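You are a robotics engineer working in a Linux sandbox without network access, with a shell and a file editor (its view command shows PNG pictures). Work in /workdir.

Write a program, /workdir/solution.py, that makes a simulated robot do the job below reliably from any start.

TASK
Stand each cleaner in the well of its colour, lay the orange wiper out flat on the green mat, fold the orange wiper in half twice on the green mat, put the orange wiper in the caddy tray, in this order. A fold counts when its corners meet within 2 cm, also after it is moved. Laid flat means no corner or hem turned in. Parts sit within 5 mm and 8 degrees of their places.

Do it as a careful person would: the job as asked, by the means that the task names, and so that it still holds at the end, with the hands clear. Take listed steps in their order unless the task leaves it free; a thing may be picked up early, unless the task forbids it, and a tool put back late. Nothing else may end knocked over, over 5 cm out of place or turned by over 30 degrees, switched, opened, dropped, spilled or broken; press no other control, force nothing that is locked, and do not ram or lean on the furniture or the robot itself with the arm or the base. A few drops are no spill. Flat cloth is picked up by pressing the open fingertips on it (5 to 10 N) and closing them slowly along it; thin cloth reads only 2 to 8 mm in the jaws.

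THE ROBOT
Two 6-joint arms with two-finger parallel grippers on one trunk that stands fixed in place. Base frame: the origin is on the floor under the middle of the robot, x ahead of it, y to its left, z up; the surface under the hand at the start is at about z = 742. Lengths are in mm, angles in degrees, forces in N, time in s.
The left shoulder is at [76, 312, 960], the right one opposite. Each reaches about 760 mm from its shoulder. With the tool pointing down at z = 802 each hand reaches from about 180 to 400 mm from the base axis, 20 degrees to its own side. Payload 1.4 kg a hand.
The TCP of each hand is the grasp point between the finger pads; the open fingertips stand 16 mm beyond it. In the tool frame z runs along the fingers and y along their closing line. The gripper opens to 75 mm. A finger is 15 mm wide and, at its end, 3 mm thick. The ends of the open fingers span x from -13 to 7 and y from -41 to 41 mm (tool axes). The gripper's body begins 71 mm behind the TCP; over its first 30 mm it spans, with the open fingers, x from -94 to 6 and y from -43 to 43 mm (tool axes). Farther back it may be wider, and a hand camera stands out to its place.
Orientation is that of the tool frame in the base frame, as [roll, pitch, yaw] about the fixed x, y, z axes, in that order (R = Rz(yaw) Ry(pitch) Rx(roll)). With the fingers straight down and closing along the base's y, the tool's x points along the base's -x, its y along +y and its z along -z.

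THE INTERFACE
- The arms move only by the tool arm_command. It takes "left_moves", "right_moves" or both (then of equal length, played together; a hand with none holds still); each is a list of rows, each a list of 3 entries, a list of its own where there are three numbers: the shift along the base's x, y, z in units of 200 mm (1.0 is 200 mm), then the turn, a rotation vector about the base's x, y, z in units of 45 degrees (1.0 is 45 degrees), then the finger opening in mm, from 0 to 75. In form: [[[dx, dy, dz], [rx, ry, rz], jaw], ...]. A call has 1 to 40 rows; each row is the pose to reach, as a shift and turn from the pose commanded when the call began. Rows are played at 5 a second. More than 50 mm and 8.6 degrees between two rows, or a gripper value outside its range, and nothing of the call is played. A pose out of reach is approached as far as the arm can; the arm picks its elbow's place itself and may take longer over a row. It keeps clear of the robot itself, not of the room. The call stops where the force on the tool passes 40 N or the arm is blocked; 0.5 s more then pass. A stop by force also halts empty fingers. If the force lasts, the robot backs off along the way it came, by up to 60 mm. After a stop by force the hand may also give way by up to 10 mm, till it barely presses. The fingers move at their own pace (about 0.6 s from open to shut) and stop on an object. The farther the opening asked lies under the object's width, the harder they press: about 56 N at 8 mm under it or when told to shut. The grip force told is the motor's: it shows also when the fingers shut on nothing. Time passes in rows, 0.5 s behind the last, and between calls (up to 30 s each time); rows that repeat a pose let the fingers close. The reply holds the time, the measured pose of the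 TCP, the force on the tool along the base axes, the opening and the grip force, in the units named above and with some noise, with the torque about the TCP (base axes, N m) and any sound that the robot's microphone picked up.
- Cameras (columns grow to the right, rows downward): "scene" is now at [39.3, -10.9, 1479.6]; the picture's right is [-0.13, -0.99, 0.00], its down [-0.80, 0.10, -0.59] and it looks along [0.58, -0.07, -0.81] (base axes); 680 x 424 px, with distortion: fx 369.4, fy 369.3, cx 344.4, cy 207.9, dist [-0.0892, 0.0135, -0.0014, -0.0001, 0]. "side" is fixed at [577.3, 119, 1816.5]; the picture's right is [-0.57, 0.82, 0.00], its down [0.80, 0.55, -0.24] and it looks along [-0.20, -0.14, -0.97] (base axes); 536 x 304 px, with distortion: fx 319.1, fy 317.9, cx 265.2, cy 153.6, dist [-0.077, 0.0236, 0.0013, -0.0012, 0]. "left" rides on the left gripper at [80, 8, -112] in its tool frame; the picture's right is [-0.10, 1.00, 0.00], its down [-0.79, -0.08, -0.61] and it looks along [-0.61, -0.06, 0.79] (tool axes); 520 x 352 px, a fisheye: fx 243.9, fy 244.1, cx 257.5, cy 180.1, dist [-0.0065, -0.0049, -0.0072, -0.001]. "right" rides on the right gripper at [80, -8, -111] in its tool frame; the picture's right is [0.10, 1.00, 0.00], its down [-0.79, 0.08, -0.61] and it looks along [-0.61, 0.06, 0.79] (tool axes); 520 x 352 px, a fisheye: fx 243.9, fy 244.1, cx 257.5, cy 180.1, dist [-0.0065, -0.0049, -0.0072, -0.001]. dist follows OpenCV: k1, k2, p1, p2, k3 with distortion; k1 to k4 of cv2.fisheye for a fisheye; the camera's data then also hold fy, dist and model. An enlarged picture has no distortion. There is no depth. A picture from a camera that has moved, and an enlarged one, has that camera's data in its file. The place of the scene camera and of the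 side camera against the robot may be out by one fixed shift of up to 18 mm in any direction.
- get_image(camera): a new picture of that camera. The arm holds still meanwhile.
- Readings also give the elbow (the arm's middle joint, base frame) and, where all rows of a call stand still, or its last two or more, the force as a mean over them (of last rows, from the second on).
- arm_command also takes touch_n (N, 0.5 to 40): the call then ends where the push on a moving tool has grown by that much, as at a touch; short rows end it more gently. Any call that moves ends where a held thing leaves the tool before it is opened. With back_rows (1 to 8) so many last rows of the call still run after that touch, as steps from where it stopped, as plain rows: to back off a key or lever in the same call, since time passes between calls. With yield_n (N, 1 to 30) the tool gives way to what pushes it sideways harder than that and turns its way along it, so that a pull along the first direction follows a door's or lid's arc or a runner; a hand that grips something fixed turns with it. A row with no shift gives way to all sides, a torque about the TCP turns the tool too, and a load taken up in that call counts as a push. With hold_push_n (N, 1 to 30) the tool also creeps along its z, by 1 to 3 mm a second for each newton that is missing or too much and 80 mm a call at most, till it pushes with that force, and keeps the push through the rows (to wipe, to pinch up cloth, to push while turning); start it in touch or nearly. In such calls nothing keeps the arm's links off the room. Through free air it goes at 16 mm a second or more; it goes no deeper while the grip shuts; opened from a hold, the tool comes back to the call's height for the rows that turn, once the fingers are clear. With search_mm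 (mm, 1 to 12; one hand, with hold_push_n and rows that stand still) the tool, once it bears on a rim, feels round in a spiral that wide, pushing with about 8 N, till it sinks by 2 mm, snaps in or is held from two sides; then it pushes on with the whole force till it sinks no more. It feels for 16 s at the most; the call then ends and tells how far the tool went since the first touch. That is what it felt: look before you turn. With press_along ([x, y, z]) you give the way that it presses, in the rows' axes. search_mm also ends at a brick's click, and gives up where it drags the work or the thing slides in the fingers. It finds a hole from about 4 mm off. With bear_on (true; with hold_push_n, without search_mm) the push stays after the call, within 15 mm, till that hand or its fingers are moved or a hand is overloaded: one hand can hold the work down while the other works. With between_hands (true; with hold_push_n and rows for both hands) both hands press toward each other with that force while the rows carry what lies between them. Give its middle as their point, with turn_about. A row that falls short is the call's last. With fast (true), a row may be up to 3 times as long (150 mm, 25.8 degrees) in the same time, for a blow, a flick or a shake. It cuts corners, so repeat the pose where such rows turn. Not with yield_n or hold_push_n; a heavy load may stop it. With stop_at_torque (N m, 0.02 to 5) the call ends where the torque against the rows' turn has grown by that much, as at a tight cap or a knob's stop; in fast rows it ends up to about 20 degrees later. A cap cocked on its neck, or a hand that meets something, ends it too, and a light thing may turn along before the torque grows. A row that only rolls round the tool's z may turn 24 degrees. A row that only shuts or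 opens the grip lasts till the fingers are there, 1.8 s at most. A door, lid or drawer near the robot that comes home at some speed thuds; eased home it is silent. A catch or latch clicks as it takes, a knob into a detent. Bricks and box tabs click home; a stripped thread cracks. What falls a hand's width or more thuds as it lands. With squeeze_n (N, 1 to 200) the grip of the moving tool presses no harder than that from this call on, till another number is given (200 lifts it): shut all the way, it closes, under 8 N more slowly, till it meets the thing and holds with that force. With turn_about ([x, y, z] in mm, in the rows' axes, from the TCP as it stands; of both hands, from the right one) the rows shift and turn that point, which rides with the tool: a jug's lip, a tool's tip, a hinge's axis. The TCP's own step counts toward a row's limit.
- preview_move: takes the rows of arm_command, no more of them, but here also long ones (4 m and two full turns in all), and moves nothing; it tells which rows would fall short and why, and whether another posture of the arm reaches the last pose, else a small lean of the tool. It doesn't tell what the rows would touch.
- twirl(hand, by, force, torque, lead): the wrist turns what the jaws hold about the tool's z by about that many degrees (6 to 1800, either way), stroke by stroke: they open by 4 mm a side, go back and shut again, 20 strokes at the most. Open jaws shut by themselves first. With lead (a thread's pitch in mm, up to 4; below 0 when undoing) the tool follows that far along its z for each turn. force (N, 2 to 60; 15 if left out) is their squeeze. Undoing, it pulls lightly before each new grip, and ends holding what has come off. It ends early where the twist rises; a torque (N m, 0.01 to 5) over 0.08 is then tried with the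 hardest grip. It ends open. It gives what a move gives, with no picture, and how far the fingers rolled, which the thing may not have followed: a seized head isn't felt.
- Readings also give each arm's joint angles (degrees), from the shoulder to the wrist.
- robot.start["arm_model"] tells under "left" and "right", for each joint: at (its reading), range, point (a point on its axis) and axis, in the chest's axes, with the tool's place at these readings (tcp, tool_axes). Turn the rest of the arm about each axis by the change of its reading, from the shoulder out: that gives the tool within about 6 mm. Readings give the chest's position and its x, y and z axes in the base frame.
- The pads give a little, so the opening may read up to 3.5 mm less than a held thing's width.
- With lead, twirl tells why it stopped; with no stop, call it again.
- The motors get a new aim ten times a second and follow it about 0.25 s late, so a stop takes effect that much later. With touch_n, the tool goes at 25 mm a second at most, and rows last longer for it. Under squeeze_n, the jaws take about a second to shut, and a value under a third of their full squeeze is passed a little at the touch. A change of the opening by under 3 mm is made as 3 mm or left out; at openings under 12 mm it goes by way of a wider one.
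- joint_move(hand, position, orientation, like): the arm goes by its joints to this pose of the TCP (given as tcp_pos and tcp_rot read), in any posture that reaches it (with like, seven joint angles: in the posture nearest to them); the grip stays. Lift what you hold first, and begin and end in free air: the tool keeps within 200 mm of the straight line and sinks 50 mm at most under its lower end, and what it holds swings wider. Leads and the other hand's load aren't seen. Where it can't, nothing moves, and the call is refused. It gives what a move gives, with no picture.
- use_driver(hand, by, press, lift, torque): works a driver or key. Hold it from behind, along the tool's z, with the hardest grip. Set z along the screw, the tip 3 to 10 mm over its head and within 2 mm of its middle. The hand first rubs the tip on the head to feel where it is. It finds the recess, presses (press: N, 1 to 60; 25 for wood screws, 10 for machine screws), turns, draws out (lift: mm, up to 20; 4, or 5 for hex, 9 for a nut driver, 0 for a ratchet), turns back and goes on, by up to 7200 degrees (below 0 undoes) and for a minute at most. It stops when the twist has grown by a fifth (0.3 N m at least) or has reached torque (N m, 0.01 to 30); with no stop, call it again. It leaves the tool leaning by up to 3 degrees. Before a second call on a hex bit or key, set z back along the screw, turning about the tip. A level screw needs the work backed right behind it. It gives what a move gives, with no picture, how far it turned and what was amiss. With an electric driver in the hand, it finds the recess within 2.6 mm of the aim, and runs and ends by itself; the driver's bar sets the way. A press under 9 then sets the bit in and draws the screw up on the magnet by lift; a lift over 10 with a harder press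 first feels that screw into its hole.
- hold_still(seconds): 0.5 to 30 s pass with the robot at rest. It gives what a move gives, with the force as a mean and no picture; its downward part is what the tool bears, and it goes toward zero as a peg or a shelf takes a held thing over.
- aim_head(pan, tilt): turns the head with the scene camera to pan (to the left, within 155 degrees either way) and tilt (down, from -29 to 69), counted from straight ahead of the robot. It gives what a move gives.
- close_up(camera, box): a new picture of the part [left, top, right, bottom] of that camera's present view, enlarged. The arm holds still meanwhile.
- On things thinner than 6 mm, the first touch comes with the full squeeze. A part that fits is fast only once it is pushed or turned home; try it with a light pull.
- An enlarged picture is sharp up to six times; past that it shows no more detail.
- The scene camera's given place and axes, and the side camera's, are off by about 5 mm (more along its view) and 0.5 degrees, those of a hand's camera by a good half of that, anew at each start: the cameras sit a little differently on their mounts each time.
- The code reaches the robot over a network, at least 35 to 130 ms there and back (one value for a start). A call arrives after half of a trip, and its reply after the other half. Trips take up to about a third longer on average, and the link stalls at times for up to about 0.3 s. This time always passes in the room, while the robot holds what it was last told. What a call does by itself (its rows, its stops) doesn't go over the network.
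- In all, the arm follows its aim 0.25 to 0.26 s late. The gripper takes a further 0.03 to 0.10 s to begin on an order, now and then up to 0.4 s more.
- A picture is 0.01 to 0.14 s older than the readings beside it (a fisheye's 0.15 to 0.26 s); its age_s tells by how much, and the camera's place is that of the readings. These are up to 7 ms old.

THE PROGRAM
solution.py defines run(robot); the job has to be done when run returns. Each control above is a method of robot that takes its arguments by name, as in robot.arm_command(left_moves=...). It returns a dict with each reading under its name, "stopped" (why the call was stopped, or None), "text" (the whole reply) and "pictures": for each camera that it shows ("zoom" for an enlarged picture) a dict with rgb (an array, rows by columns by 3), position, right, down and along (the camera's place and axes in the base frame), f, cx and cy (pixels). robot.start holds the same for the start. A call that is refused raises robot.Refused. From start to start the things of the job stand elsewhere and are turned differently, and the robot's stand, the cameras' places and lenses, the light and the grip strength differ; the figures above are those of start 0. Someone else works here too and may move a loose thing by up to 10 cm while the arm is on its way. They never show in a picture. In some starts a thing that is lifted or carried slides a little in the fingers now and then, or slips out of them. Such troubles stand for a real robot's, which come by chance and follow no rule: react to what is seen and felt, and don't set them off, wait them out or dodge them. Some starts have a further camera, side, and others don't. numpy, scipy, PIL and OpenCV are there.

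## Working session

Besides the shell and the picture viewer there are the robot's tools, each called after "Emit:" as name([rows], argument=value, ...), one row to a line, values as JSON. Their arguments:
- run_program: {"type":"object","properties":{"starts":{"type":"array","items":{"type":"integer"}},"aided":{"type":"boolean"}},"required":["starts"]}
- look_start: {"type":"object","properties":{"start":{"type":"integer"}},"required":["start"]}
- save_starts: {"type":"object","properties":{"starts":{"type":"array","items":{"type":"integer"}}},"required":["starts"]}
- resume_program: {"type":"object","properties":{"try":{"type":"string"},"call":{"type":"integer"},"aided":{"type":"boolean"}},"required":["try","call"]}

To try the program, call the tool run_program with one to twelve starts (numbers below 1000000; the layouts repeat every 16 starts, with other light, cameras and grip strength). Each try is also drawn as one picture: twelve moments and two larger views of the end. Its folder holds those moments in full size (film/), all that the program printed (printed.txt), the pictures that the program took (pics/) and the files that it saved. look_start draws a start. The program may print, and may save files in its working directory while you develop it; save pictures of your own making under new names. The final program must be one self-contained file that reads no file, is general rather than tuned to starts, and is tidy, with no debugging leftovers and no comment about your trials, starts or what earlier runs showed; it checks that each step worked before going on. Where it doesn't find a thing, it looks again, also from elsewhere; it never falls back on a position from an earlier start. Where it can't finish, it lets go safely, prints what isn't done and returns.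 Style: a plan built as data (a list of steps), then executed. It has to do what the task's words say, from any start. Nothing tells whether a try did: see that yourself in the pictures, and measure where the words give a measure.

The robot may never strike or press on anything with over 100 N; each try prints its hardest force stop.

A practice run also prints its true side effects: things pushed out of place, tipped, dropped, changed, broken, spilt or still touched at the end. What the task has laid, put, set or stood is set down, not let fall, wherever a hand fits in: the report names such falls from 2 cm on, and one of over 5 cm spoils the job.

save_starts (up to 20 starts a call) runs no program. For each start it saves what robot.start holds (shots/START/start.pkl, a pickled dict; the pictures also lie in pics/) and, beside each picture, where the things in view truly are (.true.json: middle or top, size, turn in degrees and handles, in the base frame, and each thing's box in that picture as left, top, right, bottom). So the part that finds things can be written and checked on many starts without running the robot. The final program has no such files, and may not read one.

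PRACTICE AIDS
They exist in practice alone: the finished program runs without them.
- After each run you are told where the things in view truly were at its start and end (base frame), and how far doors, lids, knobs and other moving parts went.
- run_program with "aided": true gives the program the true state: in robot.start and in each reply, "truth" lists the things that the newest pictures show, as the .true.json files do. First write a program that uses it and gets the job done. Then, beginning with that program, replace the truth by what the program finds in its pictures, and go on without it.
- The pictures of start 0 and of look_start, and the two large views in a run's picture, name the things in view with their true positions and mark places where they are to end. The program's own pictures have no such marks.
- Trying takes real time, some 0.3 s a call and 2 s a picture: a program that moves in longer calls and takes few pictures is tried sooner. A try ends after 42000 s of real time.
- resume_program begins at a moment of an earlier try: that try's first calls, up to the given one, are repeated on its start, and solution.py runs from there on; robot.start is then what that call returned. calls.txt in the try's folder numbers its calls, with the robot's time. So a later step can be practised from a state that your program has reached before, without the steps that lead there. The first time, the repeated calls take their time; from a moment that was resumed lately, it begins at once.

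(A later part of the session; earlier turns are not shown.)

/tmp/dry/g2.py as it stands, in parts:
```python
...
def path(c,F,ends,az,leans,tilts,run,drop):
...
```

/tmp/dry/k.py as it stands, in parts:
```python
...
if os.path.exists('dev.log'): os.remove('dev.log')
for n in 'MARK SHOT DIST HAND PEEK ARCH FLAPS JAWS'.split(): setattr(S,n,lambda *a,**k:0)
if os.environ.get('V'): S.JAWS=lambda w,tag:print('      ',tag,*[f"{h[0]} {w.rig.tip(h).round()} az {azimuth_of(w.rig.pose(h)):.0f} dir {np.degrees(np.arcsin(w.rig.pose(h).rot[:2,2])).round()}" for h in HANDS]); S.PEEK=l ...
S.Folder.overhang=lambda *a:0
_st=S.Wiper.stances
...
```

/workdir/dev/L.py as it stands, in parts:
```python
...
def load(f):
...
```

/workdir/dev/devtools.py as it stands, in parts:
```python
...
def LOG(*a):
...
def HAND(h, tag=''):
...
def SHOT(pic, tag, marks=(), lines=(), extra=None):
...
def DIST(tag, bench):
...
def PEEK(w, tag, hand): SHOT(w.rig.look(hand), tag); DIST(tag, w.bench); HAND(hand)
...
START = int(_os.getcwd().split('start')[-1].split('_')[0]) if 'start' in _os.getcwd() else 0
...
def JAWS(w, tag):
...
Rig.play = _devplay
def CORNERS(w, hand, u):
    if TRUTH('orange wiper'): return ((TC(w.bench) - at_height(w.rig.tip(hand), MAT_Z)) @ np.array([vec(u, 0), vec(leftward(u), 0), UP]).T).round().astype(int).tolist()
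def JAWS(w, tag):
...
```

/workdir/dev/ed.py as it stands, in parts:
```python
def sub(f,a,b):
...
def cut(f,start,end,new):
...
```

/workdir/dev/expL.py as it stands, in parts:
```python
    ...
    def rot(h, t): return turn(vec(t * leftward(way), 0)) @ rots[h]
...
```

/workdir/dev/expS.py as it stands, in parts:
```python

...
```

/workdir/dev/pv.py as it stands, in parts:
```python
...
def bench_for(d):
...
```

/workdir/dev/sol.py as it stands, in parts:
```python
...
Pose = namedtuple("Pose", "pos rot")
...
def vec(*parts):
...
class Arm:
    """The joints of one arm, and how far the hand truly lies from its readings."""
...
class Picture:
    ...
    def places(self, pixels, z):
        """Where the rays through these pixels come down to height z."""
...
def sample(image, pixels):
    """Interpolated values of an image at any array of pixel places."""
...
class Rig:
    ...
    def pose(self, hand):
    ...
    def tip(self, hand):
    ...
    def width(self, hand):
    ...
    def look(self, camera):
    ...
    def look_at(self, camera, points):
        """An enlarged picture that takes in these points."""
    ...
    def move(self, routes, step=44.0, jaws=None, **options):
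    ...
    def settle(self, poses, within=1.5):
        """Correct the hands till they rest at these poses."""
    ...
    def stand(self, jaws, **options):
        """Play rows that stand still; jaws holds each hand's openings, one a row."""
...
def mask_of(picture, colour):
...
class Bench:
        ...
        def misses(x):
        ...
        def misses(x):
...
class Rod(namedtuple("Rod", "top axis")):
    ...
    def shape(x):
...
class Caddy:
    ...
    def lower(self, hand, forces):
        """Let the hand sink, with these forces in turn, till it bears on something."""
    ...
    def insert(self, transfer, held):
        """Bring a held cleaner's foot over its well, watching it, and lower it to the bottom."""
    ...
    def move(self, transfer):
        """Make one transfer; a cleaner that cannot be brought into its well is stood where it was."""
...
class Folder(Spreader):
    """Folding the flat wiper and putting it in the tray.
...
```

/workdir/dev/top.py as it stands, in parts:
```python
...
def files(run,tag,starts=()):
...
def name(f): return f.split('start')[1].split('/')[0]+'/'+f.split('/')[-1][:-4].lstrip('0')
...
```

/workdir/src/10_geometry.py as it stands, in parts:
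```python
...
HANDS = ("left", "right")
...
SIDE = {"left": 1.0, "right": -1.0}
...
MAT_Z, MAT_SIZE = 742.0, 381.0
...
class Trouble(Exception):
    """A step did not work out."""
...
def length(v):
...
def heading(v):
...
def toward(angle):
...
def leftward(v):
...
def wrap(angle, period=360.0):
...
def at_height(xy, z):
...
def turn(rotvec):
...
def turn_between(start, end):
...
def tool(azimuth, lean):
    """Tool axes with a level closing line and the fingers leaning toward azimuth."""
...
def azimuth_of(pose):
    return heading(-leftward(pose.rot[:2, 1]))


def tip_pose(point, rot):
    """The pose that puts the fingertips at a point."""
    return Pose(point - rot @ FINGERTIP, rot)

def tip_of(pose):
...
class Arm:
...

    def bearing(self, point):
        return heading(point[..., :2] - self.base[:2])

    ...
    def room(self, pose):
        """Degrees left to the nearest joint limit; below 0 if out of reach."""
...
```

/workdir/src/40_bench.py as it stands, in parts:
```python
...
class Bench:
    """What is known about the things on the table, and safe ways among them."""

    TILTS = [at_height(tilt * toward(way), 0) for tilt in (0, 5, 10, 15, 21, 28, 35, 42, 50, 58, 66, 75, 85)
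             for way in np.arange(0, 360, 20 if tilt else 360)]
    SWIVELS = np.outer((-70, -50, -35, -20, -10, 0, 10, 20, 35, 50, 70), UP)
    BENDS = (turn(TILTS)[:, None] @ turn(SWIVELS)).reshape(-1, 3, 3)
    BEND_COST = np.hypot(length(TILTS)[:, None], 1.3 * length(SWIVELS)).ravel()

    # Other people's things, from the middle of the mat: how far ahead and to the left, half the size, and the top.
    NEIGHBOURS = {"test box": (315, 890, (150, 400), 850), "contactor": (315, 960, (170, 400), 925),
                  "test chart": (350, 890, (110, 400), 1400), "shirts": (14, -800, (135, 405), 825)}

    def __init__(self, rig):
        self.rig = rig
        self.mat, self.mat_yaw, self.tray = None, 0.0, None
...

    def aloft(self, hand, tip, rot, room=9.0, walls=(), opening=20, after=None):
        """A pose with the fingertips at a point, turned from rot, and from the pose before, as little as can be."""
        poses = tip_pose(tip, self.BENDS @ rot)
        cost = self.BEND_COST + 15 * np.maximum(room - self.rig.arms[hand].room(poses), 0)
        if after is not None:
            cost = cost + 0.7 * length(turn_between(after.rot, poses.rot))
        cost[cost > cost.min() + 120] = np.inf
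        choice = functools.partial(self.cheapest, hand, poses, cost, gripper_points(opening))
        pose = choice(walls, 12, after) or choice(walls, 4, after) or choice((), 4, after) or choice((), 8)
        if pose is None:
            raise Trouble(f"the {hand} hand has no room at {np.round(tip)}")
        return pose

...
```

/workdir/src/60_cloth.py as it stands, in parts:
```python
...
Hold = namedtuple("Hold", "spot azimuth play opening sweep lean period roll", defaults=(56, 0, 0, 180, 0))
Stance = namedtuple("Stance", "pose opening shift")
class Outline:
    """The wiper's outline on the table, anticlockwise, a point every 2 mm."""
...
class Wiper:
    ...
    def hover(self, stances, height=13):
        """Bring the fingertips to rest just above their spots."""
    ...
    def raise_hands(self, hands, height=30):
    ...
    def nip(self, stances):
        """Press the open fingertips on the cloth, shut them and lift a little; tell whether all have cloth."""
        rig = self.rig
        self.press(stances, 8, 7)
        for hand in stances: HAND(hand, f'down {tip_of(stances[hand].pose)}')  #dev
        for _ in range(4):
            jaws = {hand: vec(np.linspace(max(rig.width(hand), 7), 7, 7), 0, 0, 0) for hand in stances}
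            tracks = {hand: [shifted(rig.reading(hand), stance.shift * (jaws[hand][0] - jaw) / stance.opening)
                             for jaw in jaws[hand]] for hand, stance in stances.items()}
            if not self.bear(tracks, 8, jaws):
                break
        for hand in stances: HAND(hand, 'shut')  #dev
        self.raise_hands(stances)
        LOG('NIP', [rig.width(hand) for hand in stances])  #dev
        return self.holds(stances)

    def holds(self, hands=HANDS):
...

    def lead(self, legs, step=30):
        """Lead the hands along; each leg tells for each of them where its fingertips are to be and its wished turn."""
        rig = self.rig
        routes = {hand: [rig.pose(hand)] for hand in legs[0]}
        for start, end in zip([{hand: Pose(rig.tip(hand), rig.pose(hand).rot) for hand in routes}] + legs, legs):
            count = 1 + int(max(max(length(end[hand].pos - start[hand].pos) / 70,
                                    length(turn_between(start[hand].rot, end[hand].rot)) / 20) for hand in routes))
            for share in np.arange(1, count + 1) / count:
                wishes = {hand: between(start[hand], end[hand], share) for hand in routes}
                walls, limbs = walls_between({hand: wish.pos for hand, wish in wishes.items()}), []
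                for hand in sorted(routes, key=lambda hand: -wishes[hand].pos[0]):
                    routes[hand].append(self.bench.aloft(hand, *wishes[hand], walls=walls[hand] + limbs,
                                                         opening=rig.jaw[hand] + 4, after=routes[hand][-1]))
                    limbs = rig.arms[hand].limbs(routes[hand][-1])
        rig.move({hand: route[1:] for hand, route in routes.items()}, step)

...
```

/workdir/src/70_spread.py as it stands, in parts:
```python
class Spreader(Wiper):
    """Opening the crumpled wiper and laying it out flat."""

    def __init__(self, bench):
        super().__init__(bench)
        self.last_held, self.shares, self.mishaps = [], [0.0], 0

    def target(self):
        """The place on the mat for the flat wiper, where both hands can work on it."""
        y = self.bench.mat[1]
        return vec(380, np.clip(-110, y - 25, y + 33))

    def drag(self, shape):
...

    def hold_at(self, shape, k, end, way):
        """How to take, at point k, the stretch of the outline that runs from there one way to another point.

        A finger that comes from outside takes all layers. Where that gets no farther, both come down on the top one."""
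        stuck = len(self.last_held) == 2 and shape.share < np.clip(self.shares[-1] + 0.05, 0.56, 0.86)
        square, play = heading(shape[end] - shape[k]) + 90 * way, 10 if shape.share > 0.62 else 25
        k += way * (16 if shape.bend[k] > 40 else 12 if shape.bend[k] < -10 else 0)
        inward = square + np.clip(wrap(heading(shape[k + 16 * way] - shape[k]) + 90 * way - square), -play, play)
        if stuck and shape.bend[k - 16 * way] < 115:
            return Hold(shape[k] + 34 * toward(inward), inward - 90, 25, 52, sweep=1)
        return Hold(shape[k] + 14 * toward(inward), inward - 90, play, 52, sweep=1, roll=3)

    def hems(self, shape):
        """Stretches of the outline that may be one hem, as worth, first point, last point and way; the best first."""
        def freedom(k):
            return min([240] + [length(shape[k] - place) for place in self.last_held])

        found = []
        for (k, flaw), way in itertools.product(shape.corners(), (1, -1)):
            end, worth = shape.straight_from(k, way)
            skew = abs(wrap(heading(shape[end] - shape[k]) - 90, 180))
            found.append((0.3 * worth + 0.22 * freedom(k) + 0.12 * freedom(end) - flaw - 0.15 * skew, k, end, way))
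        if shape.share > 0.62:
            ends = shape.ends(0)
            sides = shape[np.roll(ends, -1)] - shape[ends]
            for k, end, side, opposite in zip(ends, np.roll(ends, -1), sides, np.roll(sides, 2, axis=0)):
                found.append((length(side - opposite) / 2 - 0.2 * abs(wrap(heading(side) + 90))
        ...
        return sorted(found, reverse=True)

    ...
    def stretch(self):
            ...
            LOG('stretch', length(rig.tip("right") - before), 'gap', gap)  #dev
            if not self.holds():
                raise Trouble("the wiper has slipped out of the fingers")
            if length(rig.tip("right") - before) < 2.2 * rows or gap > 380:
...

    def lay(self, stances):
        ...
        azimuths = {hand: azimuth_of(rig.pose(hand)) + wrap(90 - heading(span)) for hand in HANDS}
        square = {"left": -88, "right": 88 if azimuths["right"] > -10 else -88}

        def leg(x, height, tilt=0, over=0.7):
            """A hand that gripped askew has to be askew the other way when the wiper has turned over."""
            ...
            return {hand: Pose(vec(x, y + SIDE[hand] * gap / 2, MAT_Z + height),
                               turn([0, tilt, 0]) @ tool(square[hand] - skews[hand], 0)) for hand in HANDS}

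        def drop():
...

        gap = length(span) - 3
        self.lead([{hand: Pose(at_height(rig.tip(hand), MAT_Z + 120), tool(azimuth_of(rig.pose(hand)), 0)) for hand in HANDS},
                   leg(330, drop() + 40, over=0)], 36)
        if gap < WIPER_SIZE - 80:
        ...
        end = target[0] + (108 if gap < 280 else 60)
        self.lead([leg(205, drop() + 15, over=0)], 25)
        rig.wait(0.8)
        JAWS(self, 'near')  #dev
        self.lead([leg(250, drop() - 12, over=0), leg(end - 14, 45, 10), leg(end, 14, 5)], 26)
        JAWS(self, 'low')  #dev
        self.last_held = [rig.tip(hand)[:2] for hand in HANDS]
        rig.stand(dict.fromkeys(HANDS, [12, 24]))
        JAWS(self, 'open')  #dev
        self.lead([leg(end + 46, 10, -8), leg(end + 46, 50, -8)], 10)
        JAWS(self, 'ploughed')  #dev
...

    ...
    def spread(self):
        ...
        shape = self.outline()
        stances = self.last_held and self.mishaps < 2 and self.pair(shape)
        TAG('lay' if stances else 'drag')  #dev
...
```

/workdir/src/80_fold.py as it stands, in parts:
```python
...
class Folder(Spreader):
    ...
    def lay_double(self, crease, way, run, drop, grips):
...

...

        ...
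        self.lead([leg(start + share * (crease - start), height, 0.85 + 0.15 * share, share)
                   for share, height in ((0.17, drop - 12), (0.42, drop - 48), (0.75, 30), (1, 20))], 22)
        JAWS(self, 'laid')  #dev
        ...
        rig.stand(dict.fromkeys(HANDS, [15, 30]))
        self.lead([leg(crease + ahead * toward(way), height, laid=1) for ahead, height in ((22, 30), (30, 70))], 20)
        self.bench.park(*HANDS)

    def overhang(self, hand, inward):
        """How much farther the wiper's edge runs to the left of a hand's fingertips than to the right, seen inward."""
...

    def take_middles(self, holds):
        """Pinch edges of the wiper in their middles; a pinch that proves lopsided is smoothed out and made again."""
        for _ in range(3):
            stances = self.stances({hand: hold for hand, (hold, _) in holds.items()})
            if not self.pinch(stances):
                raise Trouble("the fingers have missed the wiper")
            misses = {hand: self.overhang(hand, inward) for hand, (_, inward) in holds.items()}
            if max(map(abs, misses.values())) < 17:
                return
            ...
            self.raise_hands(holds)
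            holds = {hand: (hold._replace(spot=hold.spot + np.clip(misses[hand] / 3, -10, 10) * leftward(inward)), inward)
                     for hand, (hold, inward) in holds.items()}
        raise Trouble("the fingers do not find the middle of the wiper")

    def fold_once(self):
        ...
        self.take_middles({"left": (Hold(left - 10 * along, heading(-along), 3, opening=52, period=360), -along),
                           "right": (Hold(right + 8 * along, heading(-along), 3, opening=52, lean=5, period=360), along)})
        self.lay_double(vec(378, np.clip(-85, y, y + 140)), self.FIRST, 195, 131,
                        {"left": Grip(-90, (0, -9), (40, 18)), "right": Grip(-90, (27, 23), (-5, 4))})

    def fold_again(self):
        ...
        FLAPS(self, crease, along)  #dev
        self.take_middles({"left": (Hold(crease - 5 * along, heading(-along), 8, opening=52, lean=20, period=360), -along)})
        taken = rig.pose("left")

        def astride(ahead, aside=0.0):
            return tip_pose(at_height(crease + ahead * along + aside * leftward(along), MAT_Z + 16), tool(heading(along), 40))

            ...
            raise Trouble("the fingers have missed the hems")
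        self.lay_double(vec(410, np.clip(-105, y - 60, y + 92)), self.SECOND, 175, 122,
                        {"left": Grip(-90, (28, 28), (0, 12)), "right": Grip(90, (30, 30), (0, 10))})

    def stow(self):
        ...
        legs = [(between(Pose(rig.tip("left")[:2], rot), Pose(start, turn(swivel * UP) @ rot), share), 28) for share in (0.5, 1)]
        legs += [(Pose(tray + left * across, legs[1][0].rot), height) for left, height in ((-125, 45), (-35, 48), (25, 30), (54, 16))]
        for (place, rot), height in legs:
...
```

```bash
cd /workdir && python - <<'E'
import sys; sys.path.insert(0,'dev')
from ed import *
f='src/10_geometry.py'
sub(f,"""    return heading(-leftward(pose.rot[:2, 1]))
""","""    return heading(-leftward(pose.rot[:2, 1]))


def lean_of(pose):
    return np.degrees(np.arcsin(-pose.rot[2, 0]))
""")
f='src/40_bench.py'
sub(f,"""opening=20, after=None):
        \"\"\"A pose with the fingertips at a point, turned from rot, and from the pose before, as little as can be.\"\"\"
        poses = tip_pose(tip, self.BENDS @ rot)
        cost = self.BEND_COST + 15 * np.maximum(room - self.rig.arms[hand].room(poses), 0)
""","""opening=20, after=None, lean_cost=0):
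        \"\"\"A pose with the fingertips at a point, turned from rot, and from the pose before, as little as can be.\"\"\"
        poses = tip_pose(tip, self.BENDS @ rot)
        cost = (self.BEND_COST + 15 * np.maximum(room - self.rig.arms[hand].room(poses), 0)
                + lean_cost * abs(turn_between(rot, poses.rot) @ rot[:, 1]))
""")
f='src/60_cloth.py'
sub(f,'''        """Lead the hands along; each leg tells for each of them where its fingertips are to be and its wished turn."""''',
'''        """Lead the hands along; each leg tells for each of them where its fingertips are to be and its wished turn.

        Held cloth bends easily, but it buckles if the hand changes its lean."""''')
sub(f,"""                    routes[hand].append(self.bench.aloft(hand, *wishes[hand], walls=walls[hand] + limbs,
                                                         opening=rig.jaw[hand] + 4, after=routes[hand][-1]))""",
"""                    routes[hand].append(self.bench.aloft(
                        hand, *wishes[hand], walls=walls[hand] + limbs, opening=rig.jaw[hand] + 4,
                        after=routes[hand][-1], lean_cost=2.5 * self.holds()))""")
sub(f,"""        for hand in stances: HAND(hand, f'down {tip_of(stances[hand].pose)}')  #dev
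""","""        for hand in stances: HAND(hand, f'down {tip_of(stances[hand].pose)}')  #dev
        for hand in stances:
            rig.arms[hand].lower(0.4 * np.clip(rig.tip(hand)[2] - MAT_Z - 3, -6, 6))
""")
sub('src/10_geometry.py',"    def bearing(self, point):","""    def lower(self, by):
        \"\"\"Take note that the hand is truly lower than was thought.\"\"\"
        self.errors = self.errors - by * np.eye(len(self.errors))[8]

    def bearing(self, point):""")
f='src/70_spread.py'
cut(f,"    def hold_at(","    def hems(",'''    def hold_at(self, shape, k, end, way):
        """How to take, at point k, the stretch of the outline that runs from there one way to another point."""
        square, play, bend = heading(shape[end] - shape[k]) + 90 * way, 10 if shape.share > 0.62 else 25, shape.bend[k]
        k += way * (16 if bend > 40 else 12 if bend < -10 else 0)
        inward = square + np.clip(wrap(heading(shape[k + 16 * way] - shape[k]) + 90 * way - square), -play, play)
        if self.top_only and bend < 115:
            return Hold(shape[k] + 34 * toward(inward), inward - 90, 25, 52, sweep=1)
        return Hold(shape[k] + 14 * toward(inward), inward - 90, play, 52, sweep=1, roll=3)

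''')
sub(f,"self.last_held, self.shares, self.mishaps = [], [0.0], 0","self.last_held, self.shares, self.mishaps, self.top_only = [], [0.0], 0, False")
sub(f,"""        stances = self.last_held and""","""        # A finger that comes from outside takes all layers. Where that got no farther, both come down on the top one.
        self.top_only = not self.top_only and len(self.last_held) == 2 and shape.share < min(self.shares[-1] + 0.05, 0.82)
        LOG('top only', self.top_only)  #dev
        stances = self.last_held and""")
sub(f,"""        square = {"left": -88,""","""        leans = {hand: lean_of(rig.pose(hand)) for hand in HANDS}
        square = {"left": -88,""")
sub(f,"turn([0, tilt, 0]) @ tool(square[hand] - skews[hand], 0)) for hand in HANDS}","turn([SPLAY() * SIDE[hand], tilt, 0]) @ tool(square[hand] - skews[hand], leans[hand]))\n                    for hand in HANDS}")
sub(f,"tool(azimuth_of(rig.pose(hand)), 0)) for hand in HANDS},","rig.pose(hand).rot) for hand in HANDS},")
sub(f,"leg(end + 46, 10, -8)","leg(end + 46, 7, -8)")
sub(f,"        JAWS(self, 'near')  #dev\n","        CURTAIN(self, 'near')  #dev\n")
sub(f,"        JAWS(self, 'low')  #dev\n","        CURTAIN(self, 'low')  #dev\n")
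f='src/80_fold.py'
cut(f,"    def overhang(","    def take_middles(",'''    def overhang(self, camera, place, inward):
        """How much farther the wiper's edge runs to the left of a place than to its right, seen inward."""
        picture = self.rig.look(camera)
        cloth = ndimage.binary_opening(mask_of(picture, "orange"), iterations=3)
        points = picture.places(np.argwhere(cloth)[:, ::-1], MAT_Z + 3) - place[:2]
        aside = points[(abs(points @ inward) < 45) & (length(points) < 172)] @ leftward(inward)
        if len(aside) < 200:
            raise Trouble(f"the {camera} hand's camera does not show the wiper")
        LOG('overhang', camera, np.sort(aside)[[4, -5]], np.sort(aside)[[4, -5]].sum(), 'true', CORNERS(self, place, inward)); SHOT(picture, 'over', extra=dict(place=place, inward=inward))  #dev
        return np.sort(aside)[[4, -5]].sum()

''')
sub(f,"self.overhang(hand, inward) for","self.overhang(hand, self.rig.tip(hand), inward) for")
cut(f,"        def astride(","        if not self.holds():\n            raise Trouble(\"the fingers have missed the hems\")",'''        def astride(ahead, height, aside=0.0):
            return tip_pose(at_height(crease + ahead * along + aside * leftward(along), MAT_Z + height), tool(heading(along), 40))

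        self.hover({"right": Stance(astride(-134, 14), 72, 0)}, 0)
        for pull, height in ((45, 20), (62, 13)):
            rig.move({"left": [tip_pose(at_height(crease + share * pull * along, MAT_Z + 52), taken.rot) for share in (0.6, 1)],
                      "right": [astride(share * pull - 128, height) for share in (0.6, 1)]}, 8, {"right": 72})
            aside = np.clip(self.overhang("left", rig.tip("right"), along) / 2, -10, 10)
            rig.settle({"right": astride(pull - 128, height, aside)}, 2.5)
            PEEK(self, 'arch', 'right')  #dev
            rig.stand({"right": [50, 30, 12, 0, 0]})
            PEEK(self, 'arch', 'right')  #dev
            if rig.width("right") > 2.3:
                break
            rig.stand({"right": [30, 72]})
        self.raise_hands(["right"], 25)
        PEEK(self, 'arch', 'right')  #dev
''')
sub(f,"self.FIRST, 195, 131,","self.FIRST, 195, 127,")
sub(f,"self.SECOND, 175, 122,","self.SECOND, 175, 116,")
sub(f,"(0.75, 30), (1, 20))]","(0.75, 27), (1, 17))]")
sub(f,"((22, 30), (30, 70))","((22, 26), (30, 70))")
sub(f,"(25, 30), (54, 16)","(25, 28), (54, 13)")
f='dev/devtools.py'
sub(f,"def CORNERS(w, hand, u):","def CORNERS(w, place, u):")
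sub(f,"at_height(w.rig.tip(hand), MAT_Z)) @","at_height(place, MAT_Z)) @")
open(f,'a').write('''def SPLAY(): return 8 * (START % 2)
def CURTAIN(w, tag):
    if w.shares[-1] < .5: return
    t = np.array([w.rig.tip(h) for h in HANDS]); m = t.mean(0)
    SHOT(w.rig.look_at('scene', [m + [dx, dy, 0] for dx in (-60, 60) for dy in (-170, 170)] + [at_height(m + [-90 if tag == 'near' else -300, 0, 0], 742)]), 'c' + tag); DIST(tag, w.bench)
    LOG('   dirs', [np.degrees(np.arcsin(w.rig.pose(h).rot[:2, 2])).round() for h in HANDS], [round(azimuth_of(w.rig.pose(h))) for h in HANDS], t.round().tolist())
''')
E
./build.sh dev/devtools.py dev/setup.py dev/expQ.py dev/expS.py; cd /tmp/dry; sed -i "s/S.PEEK=lambda w,tag,h:S.JAWS(w,tag)/S.PEEK=lambda w,tag,h:S.JAWS(w,tag); S.CURTAIN=S.JAWS/; s/FLAPS JAWS'/FLAPS JAWS CURTAIN'/" k.py; sed -i "s/^S.Folder.overhang=/S.Arm.lower=lambda *a:0; S.Folder.overhang=/" k.py;  V=1 python k.py lay2 2>&1 | grep -v "open" | cut -c1-150; python k.py fold1 fold2
```

```text
(360, -95)
       stance l az 0 lean 0 r az 180 lean 15
       hang l [ 330.    3. 1040.] az -98 dir [28. -5.] r [ 330. -222. 1040.] az 88 dir [10. 13.]
       near l [ 205.    3. 1015.] az -98 dir [21. -4.] r [ 205. -222. 1015.] az 88 dir [15. 12.]
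       low l [488.   3. 756.] az -98 dir [ 5. -1.] r [ 488. -223.  756.] az 88 dir [-4. 15.]
       ploughed l [534.   3. 792.] az -87 dir [17. -5.] r [ 534. -223.  792.] az 88 dir [ 8. 15.]
   lay2 33 s cpu 8 room/clear/gap/limb/tilt [  9  13  53  16 -28]     
(410, -245)
       stance l az 0 lean 0 r az 180 lean 5
       hang l [ 330.  -99. 1040.] az -110 dir [34. -6.] r [ 330. -324. 1040.] az 88 dir [15.  2.]
       near l [ 205.  -99. 1015.] az -110 dir [34. -6.] r [ 205. -324. 1015.] az 89 dir [28.  0.]
       low l [488. -99. 756.] az -98 dir [29. -5.] r [ 488. -324.  756.] az 88 dir [-5.  5.]
       ploughed l [534. -99. 792.] az -68 dir [49. -5.] r [ 534. -324.  792.] az 88 dir [8. 5.]
   lay2 35 s cpu 7 room/clear/gap/limb/tilt [  9  13  36   7 -50]     
(360, -245)
       stance l az 0 lean 0 r az 180 lean 5
       hang l [ 330.  -99. 1040.] az -110 dir [34. -6.] r [ 330. -324. 1040.] az 88 dir [15.  2.]
       near l [ 205.  -99. 1015.] az -110 dir [34. -6.] r [ 205. -324. 1015.] az 89 dir [28.  0.]
       low l [488. -99. 756.] az -123 dir [ 20. -11.] r [ 488. -324.  756.] az 88 dir [-5.  5.]
       ploughed l [534. -99. 792.] az -91 dir [ 25. -22.] r [ 534. -324.  792.] az 88 dir [8. 5.]
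   lay2 35 s cpu 5 room/clear/gap/limb/tilt [  9  13  36   7 -38]     
(360, -45)
       stance l az 0 lean 0 r az 180 lean 15
       hang l [ 330.   43. 1040.] az -87 dir [21. -4.] r [ 330. -182. 1040.] az 88 dir [10. 13.]
       near l [ 205.   43. 1015.] az -88 dir [15. -3.] r [ 205. -182. 1015.] az 88 dir [ 5. 14.]
       low l [488.  43. 756.] az -88 dir [-0. -1.] r [ 488. -183.  756.] az 88 dir [-4. 15.]
       ploughed l [534.  43. 792.] az -87 dir [10. -5.] r [ 534. -183.  792.] az 88 dir [ 8. 15.]
   lay2 32 s cpu 3 room/clear/gap/limb/tilt [  9  13  53  12 -21]     
(360, -195)
       stance l az 0 lean 0 r az 180 lean 10
       hang l [ 330.  -49. 1040.] az -109 dir [28. -5.] r [ 330. -275. 1040.] az 88 dir [15.  7.]
       near l [ 205.  -49. 1015.] az -98 dir [28. -5.] r [ 205. -275. 1015.] az 78 dir [23.  6.]
       low l [488. -49. 756.] az -98 dir [16. -3.] r [ 488. -275.  756.] az 88 dir [-5. 10.]
       ploughed l [534. -49. 792.] az -96 dir [21. -9.] r [ 534. -275.  792.] az 88 dir [ 8. 10.]
   lay2 34 s cpu 4 room/clear/gap/limb/tilt [  9  13  44  16 -29]     
(410, -145)
       stance l az 0 lean 0 r az 180 lean 15
       hang l [ 330.    1. 1040.] az -98 dir [28. -5.] r [ 330. -224. 1040.] az 88 dir [10. 13.]
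       near l [ 205.    1. 1015.] az -98 dir [21. -4.] r [ 205. -224. 1015.] az 88 dir [15. 12.]
       low l [488.   1. 756.] az -88 dir [10.  3.] r [ 488. -225.  756.] az 88 dir [-4. 15.]
       ploughed l [534.   1. 792.] az -98 dir [18. -3.] r [ 534. -225.  792.] az 88 dir [ 8. 15.]
   lay2 34 s cpu 4 room/clear/gap/limb/tilt [  9  13  51  17 -28]     
(360, -95)
   fold1 34 s cpu 6 room/clear/gap/limb/tilt [  8  21  42   4 -39]     
   fold2 38 s cpu 2 room/clear/gap/limb/tilt [ 10  26  29  52 -40]     
(410, -245)
   fold1 35 s cpu 6 room/clear/gap/limb/tilt [  7  14  49  11 -48]     
   fold2 38 s cpu 3 room/clear/gap/limb/tilt [  9  21  26  51 -40]     
(360, -245)
   fold1 35 s cpu 6 room/clear/gap/limb/tilt [  7  14  48  11 -48]     
   fold2 38 s cpu 4 room/clear/gap/limb/tilt [  9  12  26  52 -40]     
(360, -45)
   fold1 34 s cpu 8 room/clear/gap/limb/tilt [  8  14  46   5 -37]     
   fold2 37 s cpu 4 room/clear/gap/limb/tilt [ 10  28  29  54 -40]     
(360, -195)
   fold1 34 s cpu 9 room/clear/gap/limb/tilt [  8  14  47   8 -39]     
   fold2 38 s cpu 3 room/clear/gap/limb/tilt [ 10  15  29  52 -40]     
(410, -145)
   fold1 34 s cpu 5 room/clear/gap/limb/tilt [  8  21  42   4 -39]     
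   fold2 37 s cpu 2 room/clear/gap/limb/tilt [ 10  28  29  52 -40]     
```

```bash
cd /workdir && python - <<'E'
import sys; sys.path.insert(0,'dev')
from ed import *
f='src/40_bench.py'
sub(f,"after=None, lean_cost=0):","after=None, stiffness=(0, 0, 0)):")
sub(f,"""as little as can be.\"\"\"
        poses = tip_pose(tip, self.BENDS""","""as little as can be.

        stiffness adds to the cost of turning about each of the tool's axes.\"\"\"
        poses = tip_pose(tip, self.BENDS""")
sub(f,"lean_cost * abs(turn_between(rot, poses.rot) @ rot[:, 1]))","abs(self.BEND_TURNS @ rot) @ stiffness)")
sub(f,"    BEND_COST =","    BEND_TURNS = turn_between(np.eye(3), BENDS)\n    BEND_COST =")
f='src/60_cloth.py'
sub(f,'''its wished turn.

        Held cloth bends easily, but it buckles if the hand changes its lean."""''','''its wished turn."""''')
sub(f,"def lead(self, legs, step=30):","def lead(self, legs, step=30, stiffness=(0, 0, 0)):")
sub(f,"lean_cost=2.5 * self.holds()))","stiffness=stiffness))")
f='src/70_spread.py'
sub(f,'''laying it out flat."""
''','''laying it out flat."""

    HEM = (0, 2.5, 1.5)  # a held hem bends over the fingertips, but buckles if the hand leans or swivels
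''')
sub(f,"leg(330, drop() + 40, over=0)], 36)","leg(330, drop() + 40, over=0)], 36, self.HEM)")
sub(f,"leg(205, drop() + 15, over=0)], 25)","leg(205, drop() + 15, over=0)], 25, self.HEM)")
sub(f,"leg(end, 14, 5)], 26)","leg(end, 14, 5)], 26, self.HEM)")
sub(f,"leg(250, drop() - 12, over=0)","leg(250, drop() - 15, over=0)")
E
./build.sh dev/devtools.py dev/setup.py dev/expQ.py dev/expS.py; cd /tmp/dry; V=1 python k.py lay2 2>&1 | grep -v "open" | cut -c1-150 | head -21; python k.py lay lay3 fold2 stow | head -10; cd /workdir/dev; python - <<'E'
from pv import *
import random
n=0
for f in random.Random(1).sample(files('057','lay|drag'),25):
    p,d=load(f); w=Folder(bench_for(d)); s=Outline(d['extra']['border']); w.last_held=[s.middle+[100,100],s.middle+[100,-100]]; w.top_only=n%2; n+=1
    for worth,k,end,way in w.hems(s): w.hold_at(s,k,end,way); w.hold_at(s,end,k,-way)
for f in files('057','over'):
    p,d=load(f); w=Folder(bench_for(dict(extra=dict(mat=vec(400,-200))))); w.rig.look=lambda c:p; sol.CORNERS=lambda *a:0
    h=min(HANDS,key=lambda h:length(d['poses'][h][0]-p.pos)); P=Pose(*d['poses'][h]); print(name(f),h,round(w.overhang(h,tip_of(P),toward(azimuth_of(P)))),end='; ')
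E
```

```text
(360, -95)
       stance l az 0 lean 0 r az 180 lean 15
       hang l [ 330.    3. 1040.] az -86 dir [28. -5.] r [ 330. -222. 1040.] az 88 dir [10. 13.]
       near l [ 205.    3. 1015.] az -87 dir [21. -4.] r [ 205. -222. 1015.] az 88 dir [10. 17.]
       low l [488.   3. 756.] az -88 dir [10.  3.] r [ 488. -223.  756.] az 88 dir [-4. 15.]
       ploughed l [534.   3. 792.] az -87 dir [18. -2.] r [ 534. -223.  792.] az 88 dir [ 8. 15.]
   lay2 32 s cpu 5 room/clear/gap/limb/tilt [  9  13  51  22 -28]     
(410, -245)
       stance l az 0 lean 0 r az 180 lean 5
       hang l [ 330.  -99. 1040.] az -84 dir [41. -7.] r [ 330. -324. 1040.] az 88 dir [15.  2.]
       near l [ 205.  -99. 1015.] az -85 dir [34. -6.] r [ 205. -324. 1015.] az 89 dir [28.  0.]
       low l [488. -99. 756.] az -86 dir [29. -6.] r [ 488. -324.  756.] az 88 dir [-5.  5.]
       ploughed l [534. -99. 792.] az -68 dir [49. -5.] r [ 534. -324.  792.] az 88 dir [8. 5.]
   lay2 34 s cpu 5 room/clear/gap/limb/tilt [  8  13  41   4 -50]     
(360, -245)
       stance l az 0 lean 0 r az 180 lean 5
       hang l [ 330.  -99. 1040.] az -84 dir [41. -7.] r [ 330. -324. 1040.] az 88 dir [15.  2.]
       near l [ 205.  -99. 1015.] az -85 dir [34. -6.] r [ 205. -324. 1015.] az 89 dir [28.  0.]
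       low l [488. -99. 756.] az -123 dir [ 20. -11.] r [ 488. -324.  756.] az 88 dir [-5.  5.]
       ploughed l [534. -99. 792.] az -91 dir [ 25. -22.] r [ 534. -324.  792.] az 88 dir [8. 5.]
   lay2 35 s cpu 4 room/clear/gap/limb/tilt [  8  13  41   4 -42]     
(360, -95)
   lay 32 s cpu 3 room/clear/gap/limb/tilt [  9  22  69  39 -26]     
   lay3 35 s cpu 5 room/clear/gap/limb/tilt [ 11  12  24  28 -25]     
   fold2 38 s cpu 3 room/clear/gap/limb/tilt [ 10  26  29  52 -40]     
   stow 26 s cpu 2 room/clear/gap/limb/tilt [  9  13  99  99 -15]     
(410, -245)
   lay 38 s cpu 4 room/clear/gap/limb/tilt [  5  10  36  65 -49]  l[ 479 -110  774]   
   lay3 37 s cpu 5 room/clear/gap/limb/tilt [  8   4  19  50 -38]  l[ 478 -112  777]   
   fold2 38 s cpu 2 room/clear/gap/limb/tilt [  9  21  26  51 -40]     
   stow 25 s cpu 1 room/clear/gap/limb/tilt [ 15  16  99  99 -25]     
66/26_over left 10; 66/27_over right 4; 66/33_over left 13; 66/34_over right -16; 66/35_over right 3; 67/12_over left 37; 67/13_over right -18; 67/14_over left 40; 67/15_over right -9; 67/16_over left -32; 67/17_over right 13; 67/24_over left 36; 67/25_over right -12; 67/26_over left 45; 67/27_over right -14; 67/28_over left -20; 67/29_over right -7; 67/36_over left 36; 67/37_over right -22; 67/38_over left 48; 67/39_over right 10; 67/40_over left 52; 67/41_over right 8; 
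```

```bash
cd /workdir && python - <<'E'
import sys; sys.path.insert(0,'dev')
from ed import *
f='src/80_fold.py'
sub(f,'''    def overhang(self, camera, place, inward):
        """How much farther the wiper's edge runs to the left of a place than to its right, seen inward."""''','''    def overhang(self, camera, place, inward, reach):
        """How much farther the wiper's edge runs to the left of a place than to its right, seen inward.

        A corner that stands up seems to lie far out, so nothing counts beyond reach."""''')
sub(f,"return np.sort(aside)[[4, -5]].sum()","return np.clip(np.sort(aside)[[4, -5]], -reach, reach).sum()")
sub(f,"def take_middles(self, holds):","def take_middles(self, holds, reach):")
sub(f,"self.rig.tip(hand), inward) for","self.rig.tip(hand), inward, reach) for")
sub(f,"for _ in range(3):\n            stances","for tolerance in (19, 24, np.inf):\n            stances")
sub(f,"misses.values())) < 17:","misses.values())) < tolerance:")
sub(f,"np.clip(misses[hand] / 3, -10, 10) *","12 * np.fix(misses[hand] / 19).clip(-1, 1) *")
sub(f,'''        raise Trouble("the fingers do not find the middle of the wiper")\n''',"")
sub(f,"lean=5, period=360), along)})","lean=5, period=360), along)}, 136)")
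sub(f,"lean=20, period=360), -along)})","lean=20, period=360), -along)}, 145)")
sub(f,'rig.tip("right"), along) / 2','rig.tip("right"), along, 150) / 2')
E
./build.sh dev/devtools.py dev/setup.py dev/expQ.py dev/expS.py; cd /tmp/dry; python k.py fold1 fold2 | head -3
```

```text
(360, -95)
   fold1 33 s cpu 7 room/clear/gap/limb/tilt [ 10  21  49   7 -36]     
   fold2 37 s cpu 4 room/clear/gap/limb/tilt [ 10  26  29  52 -40]     
```

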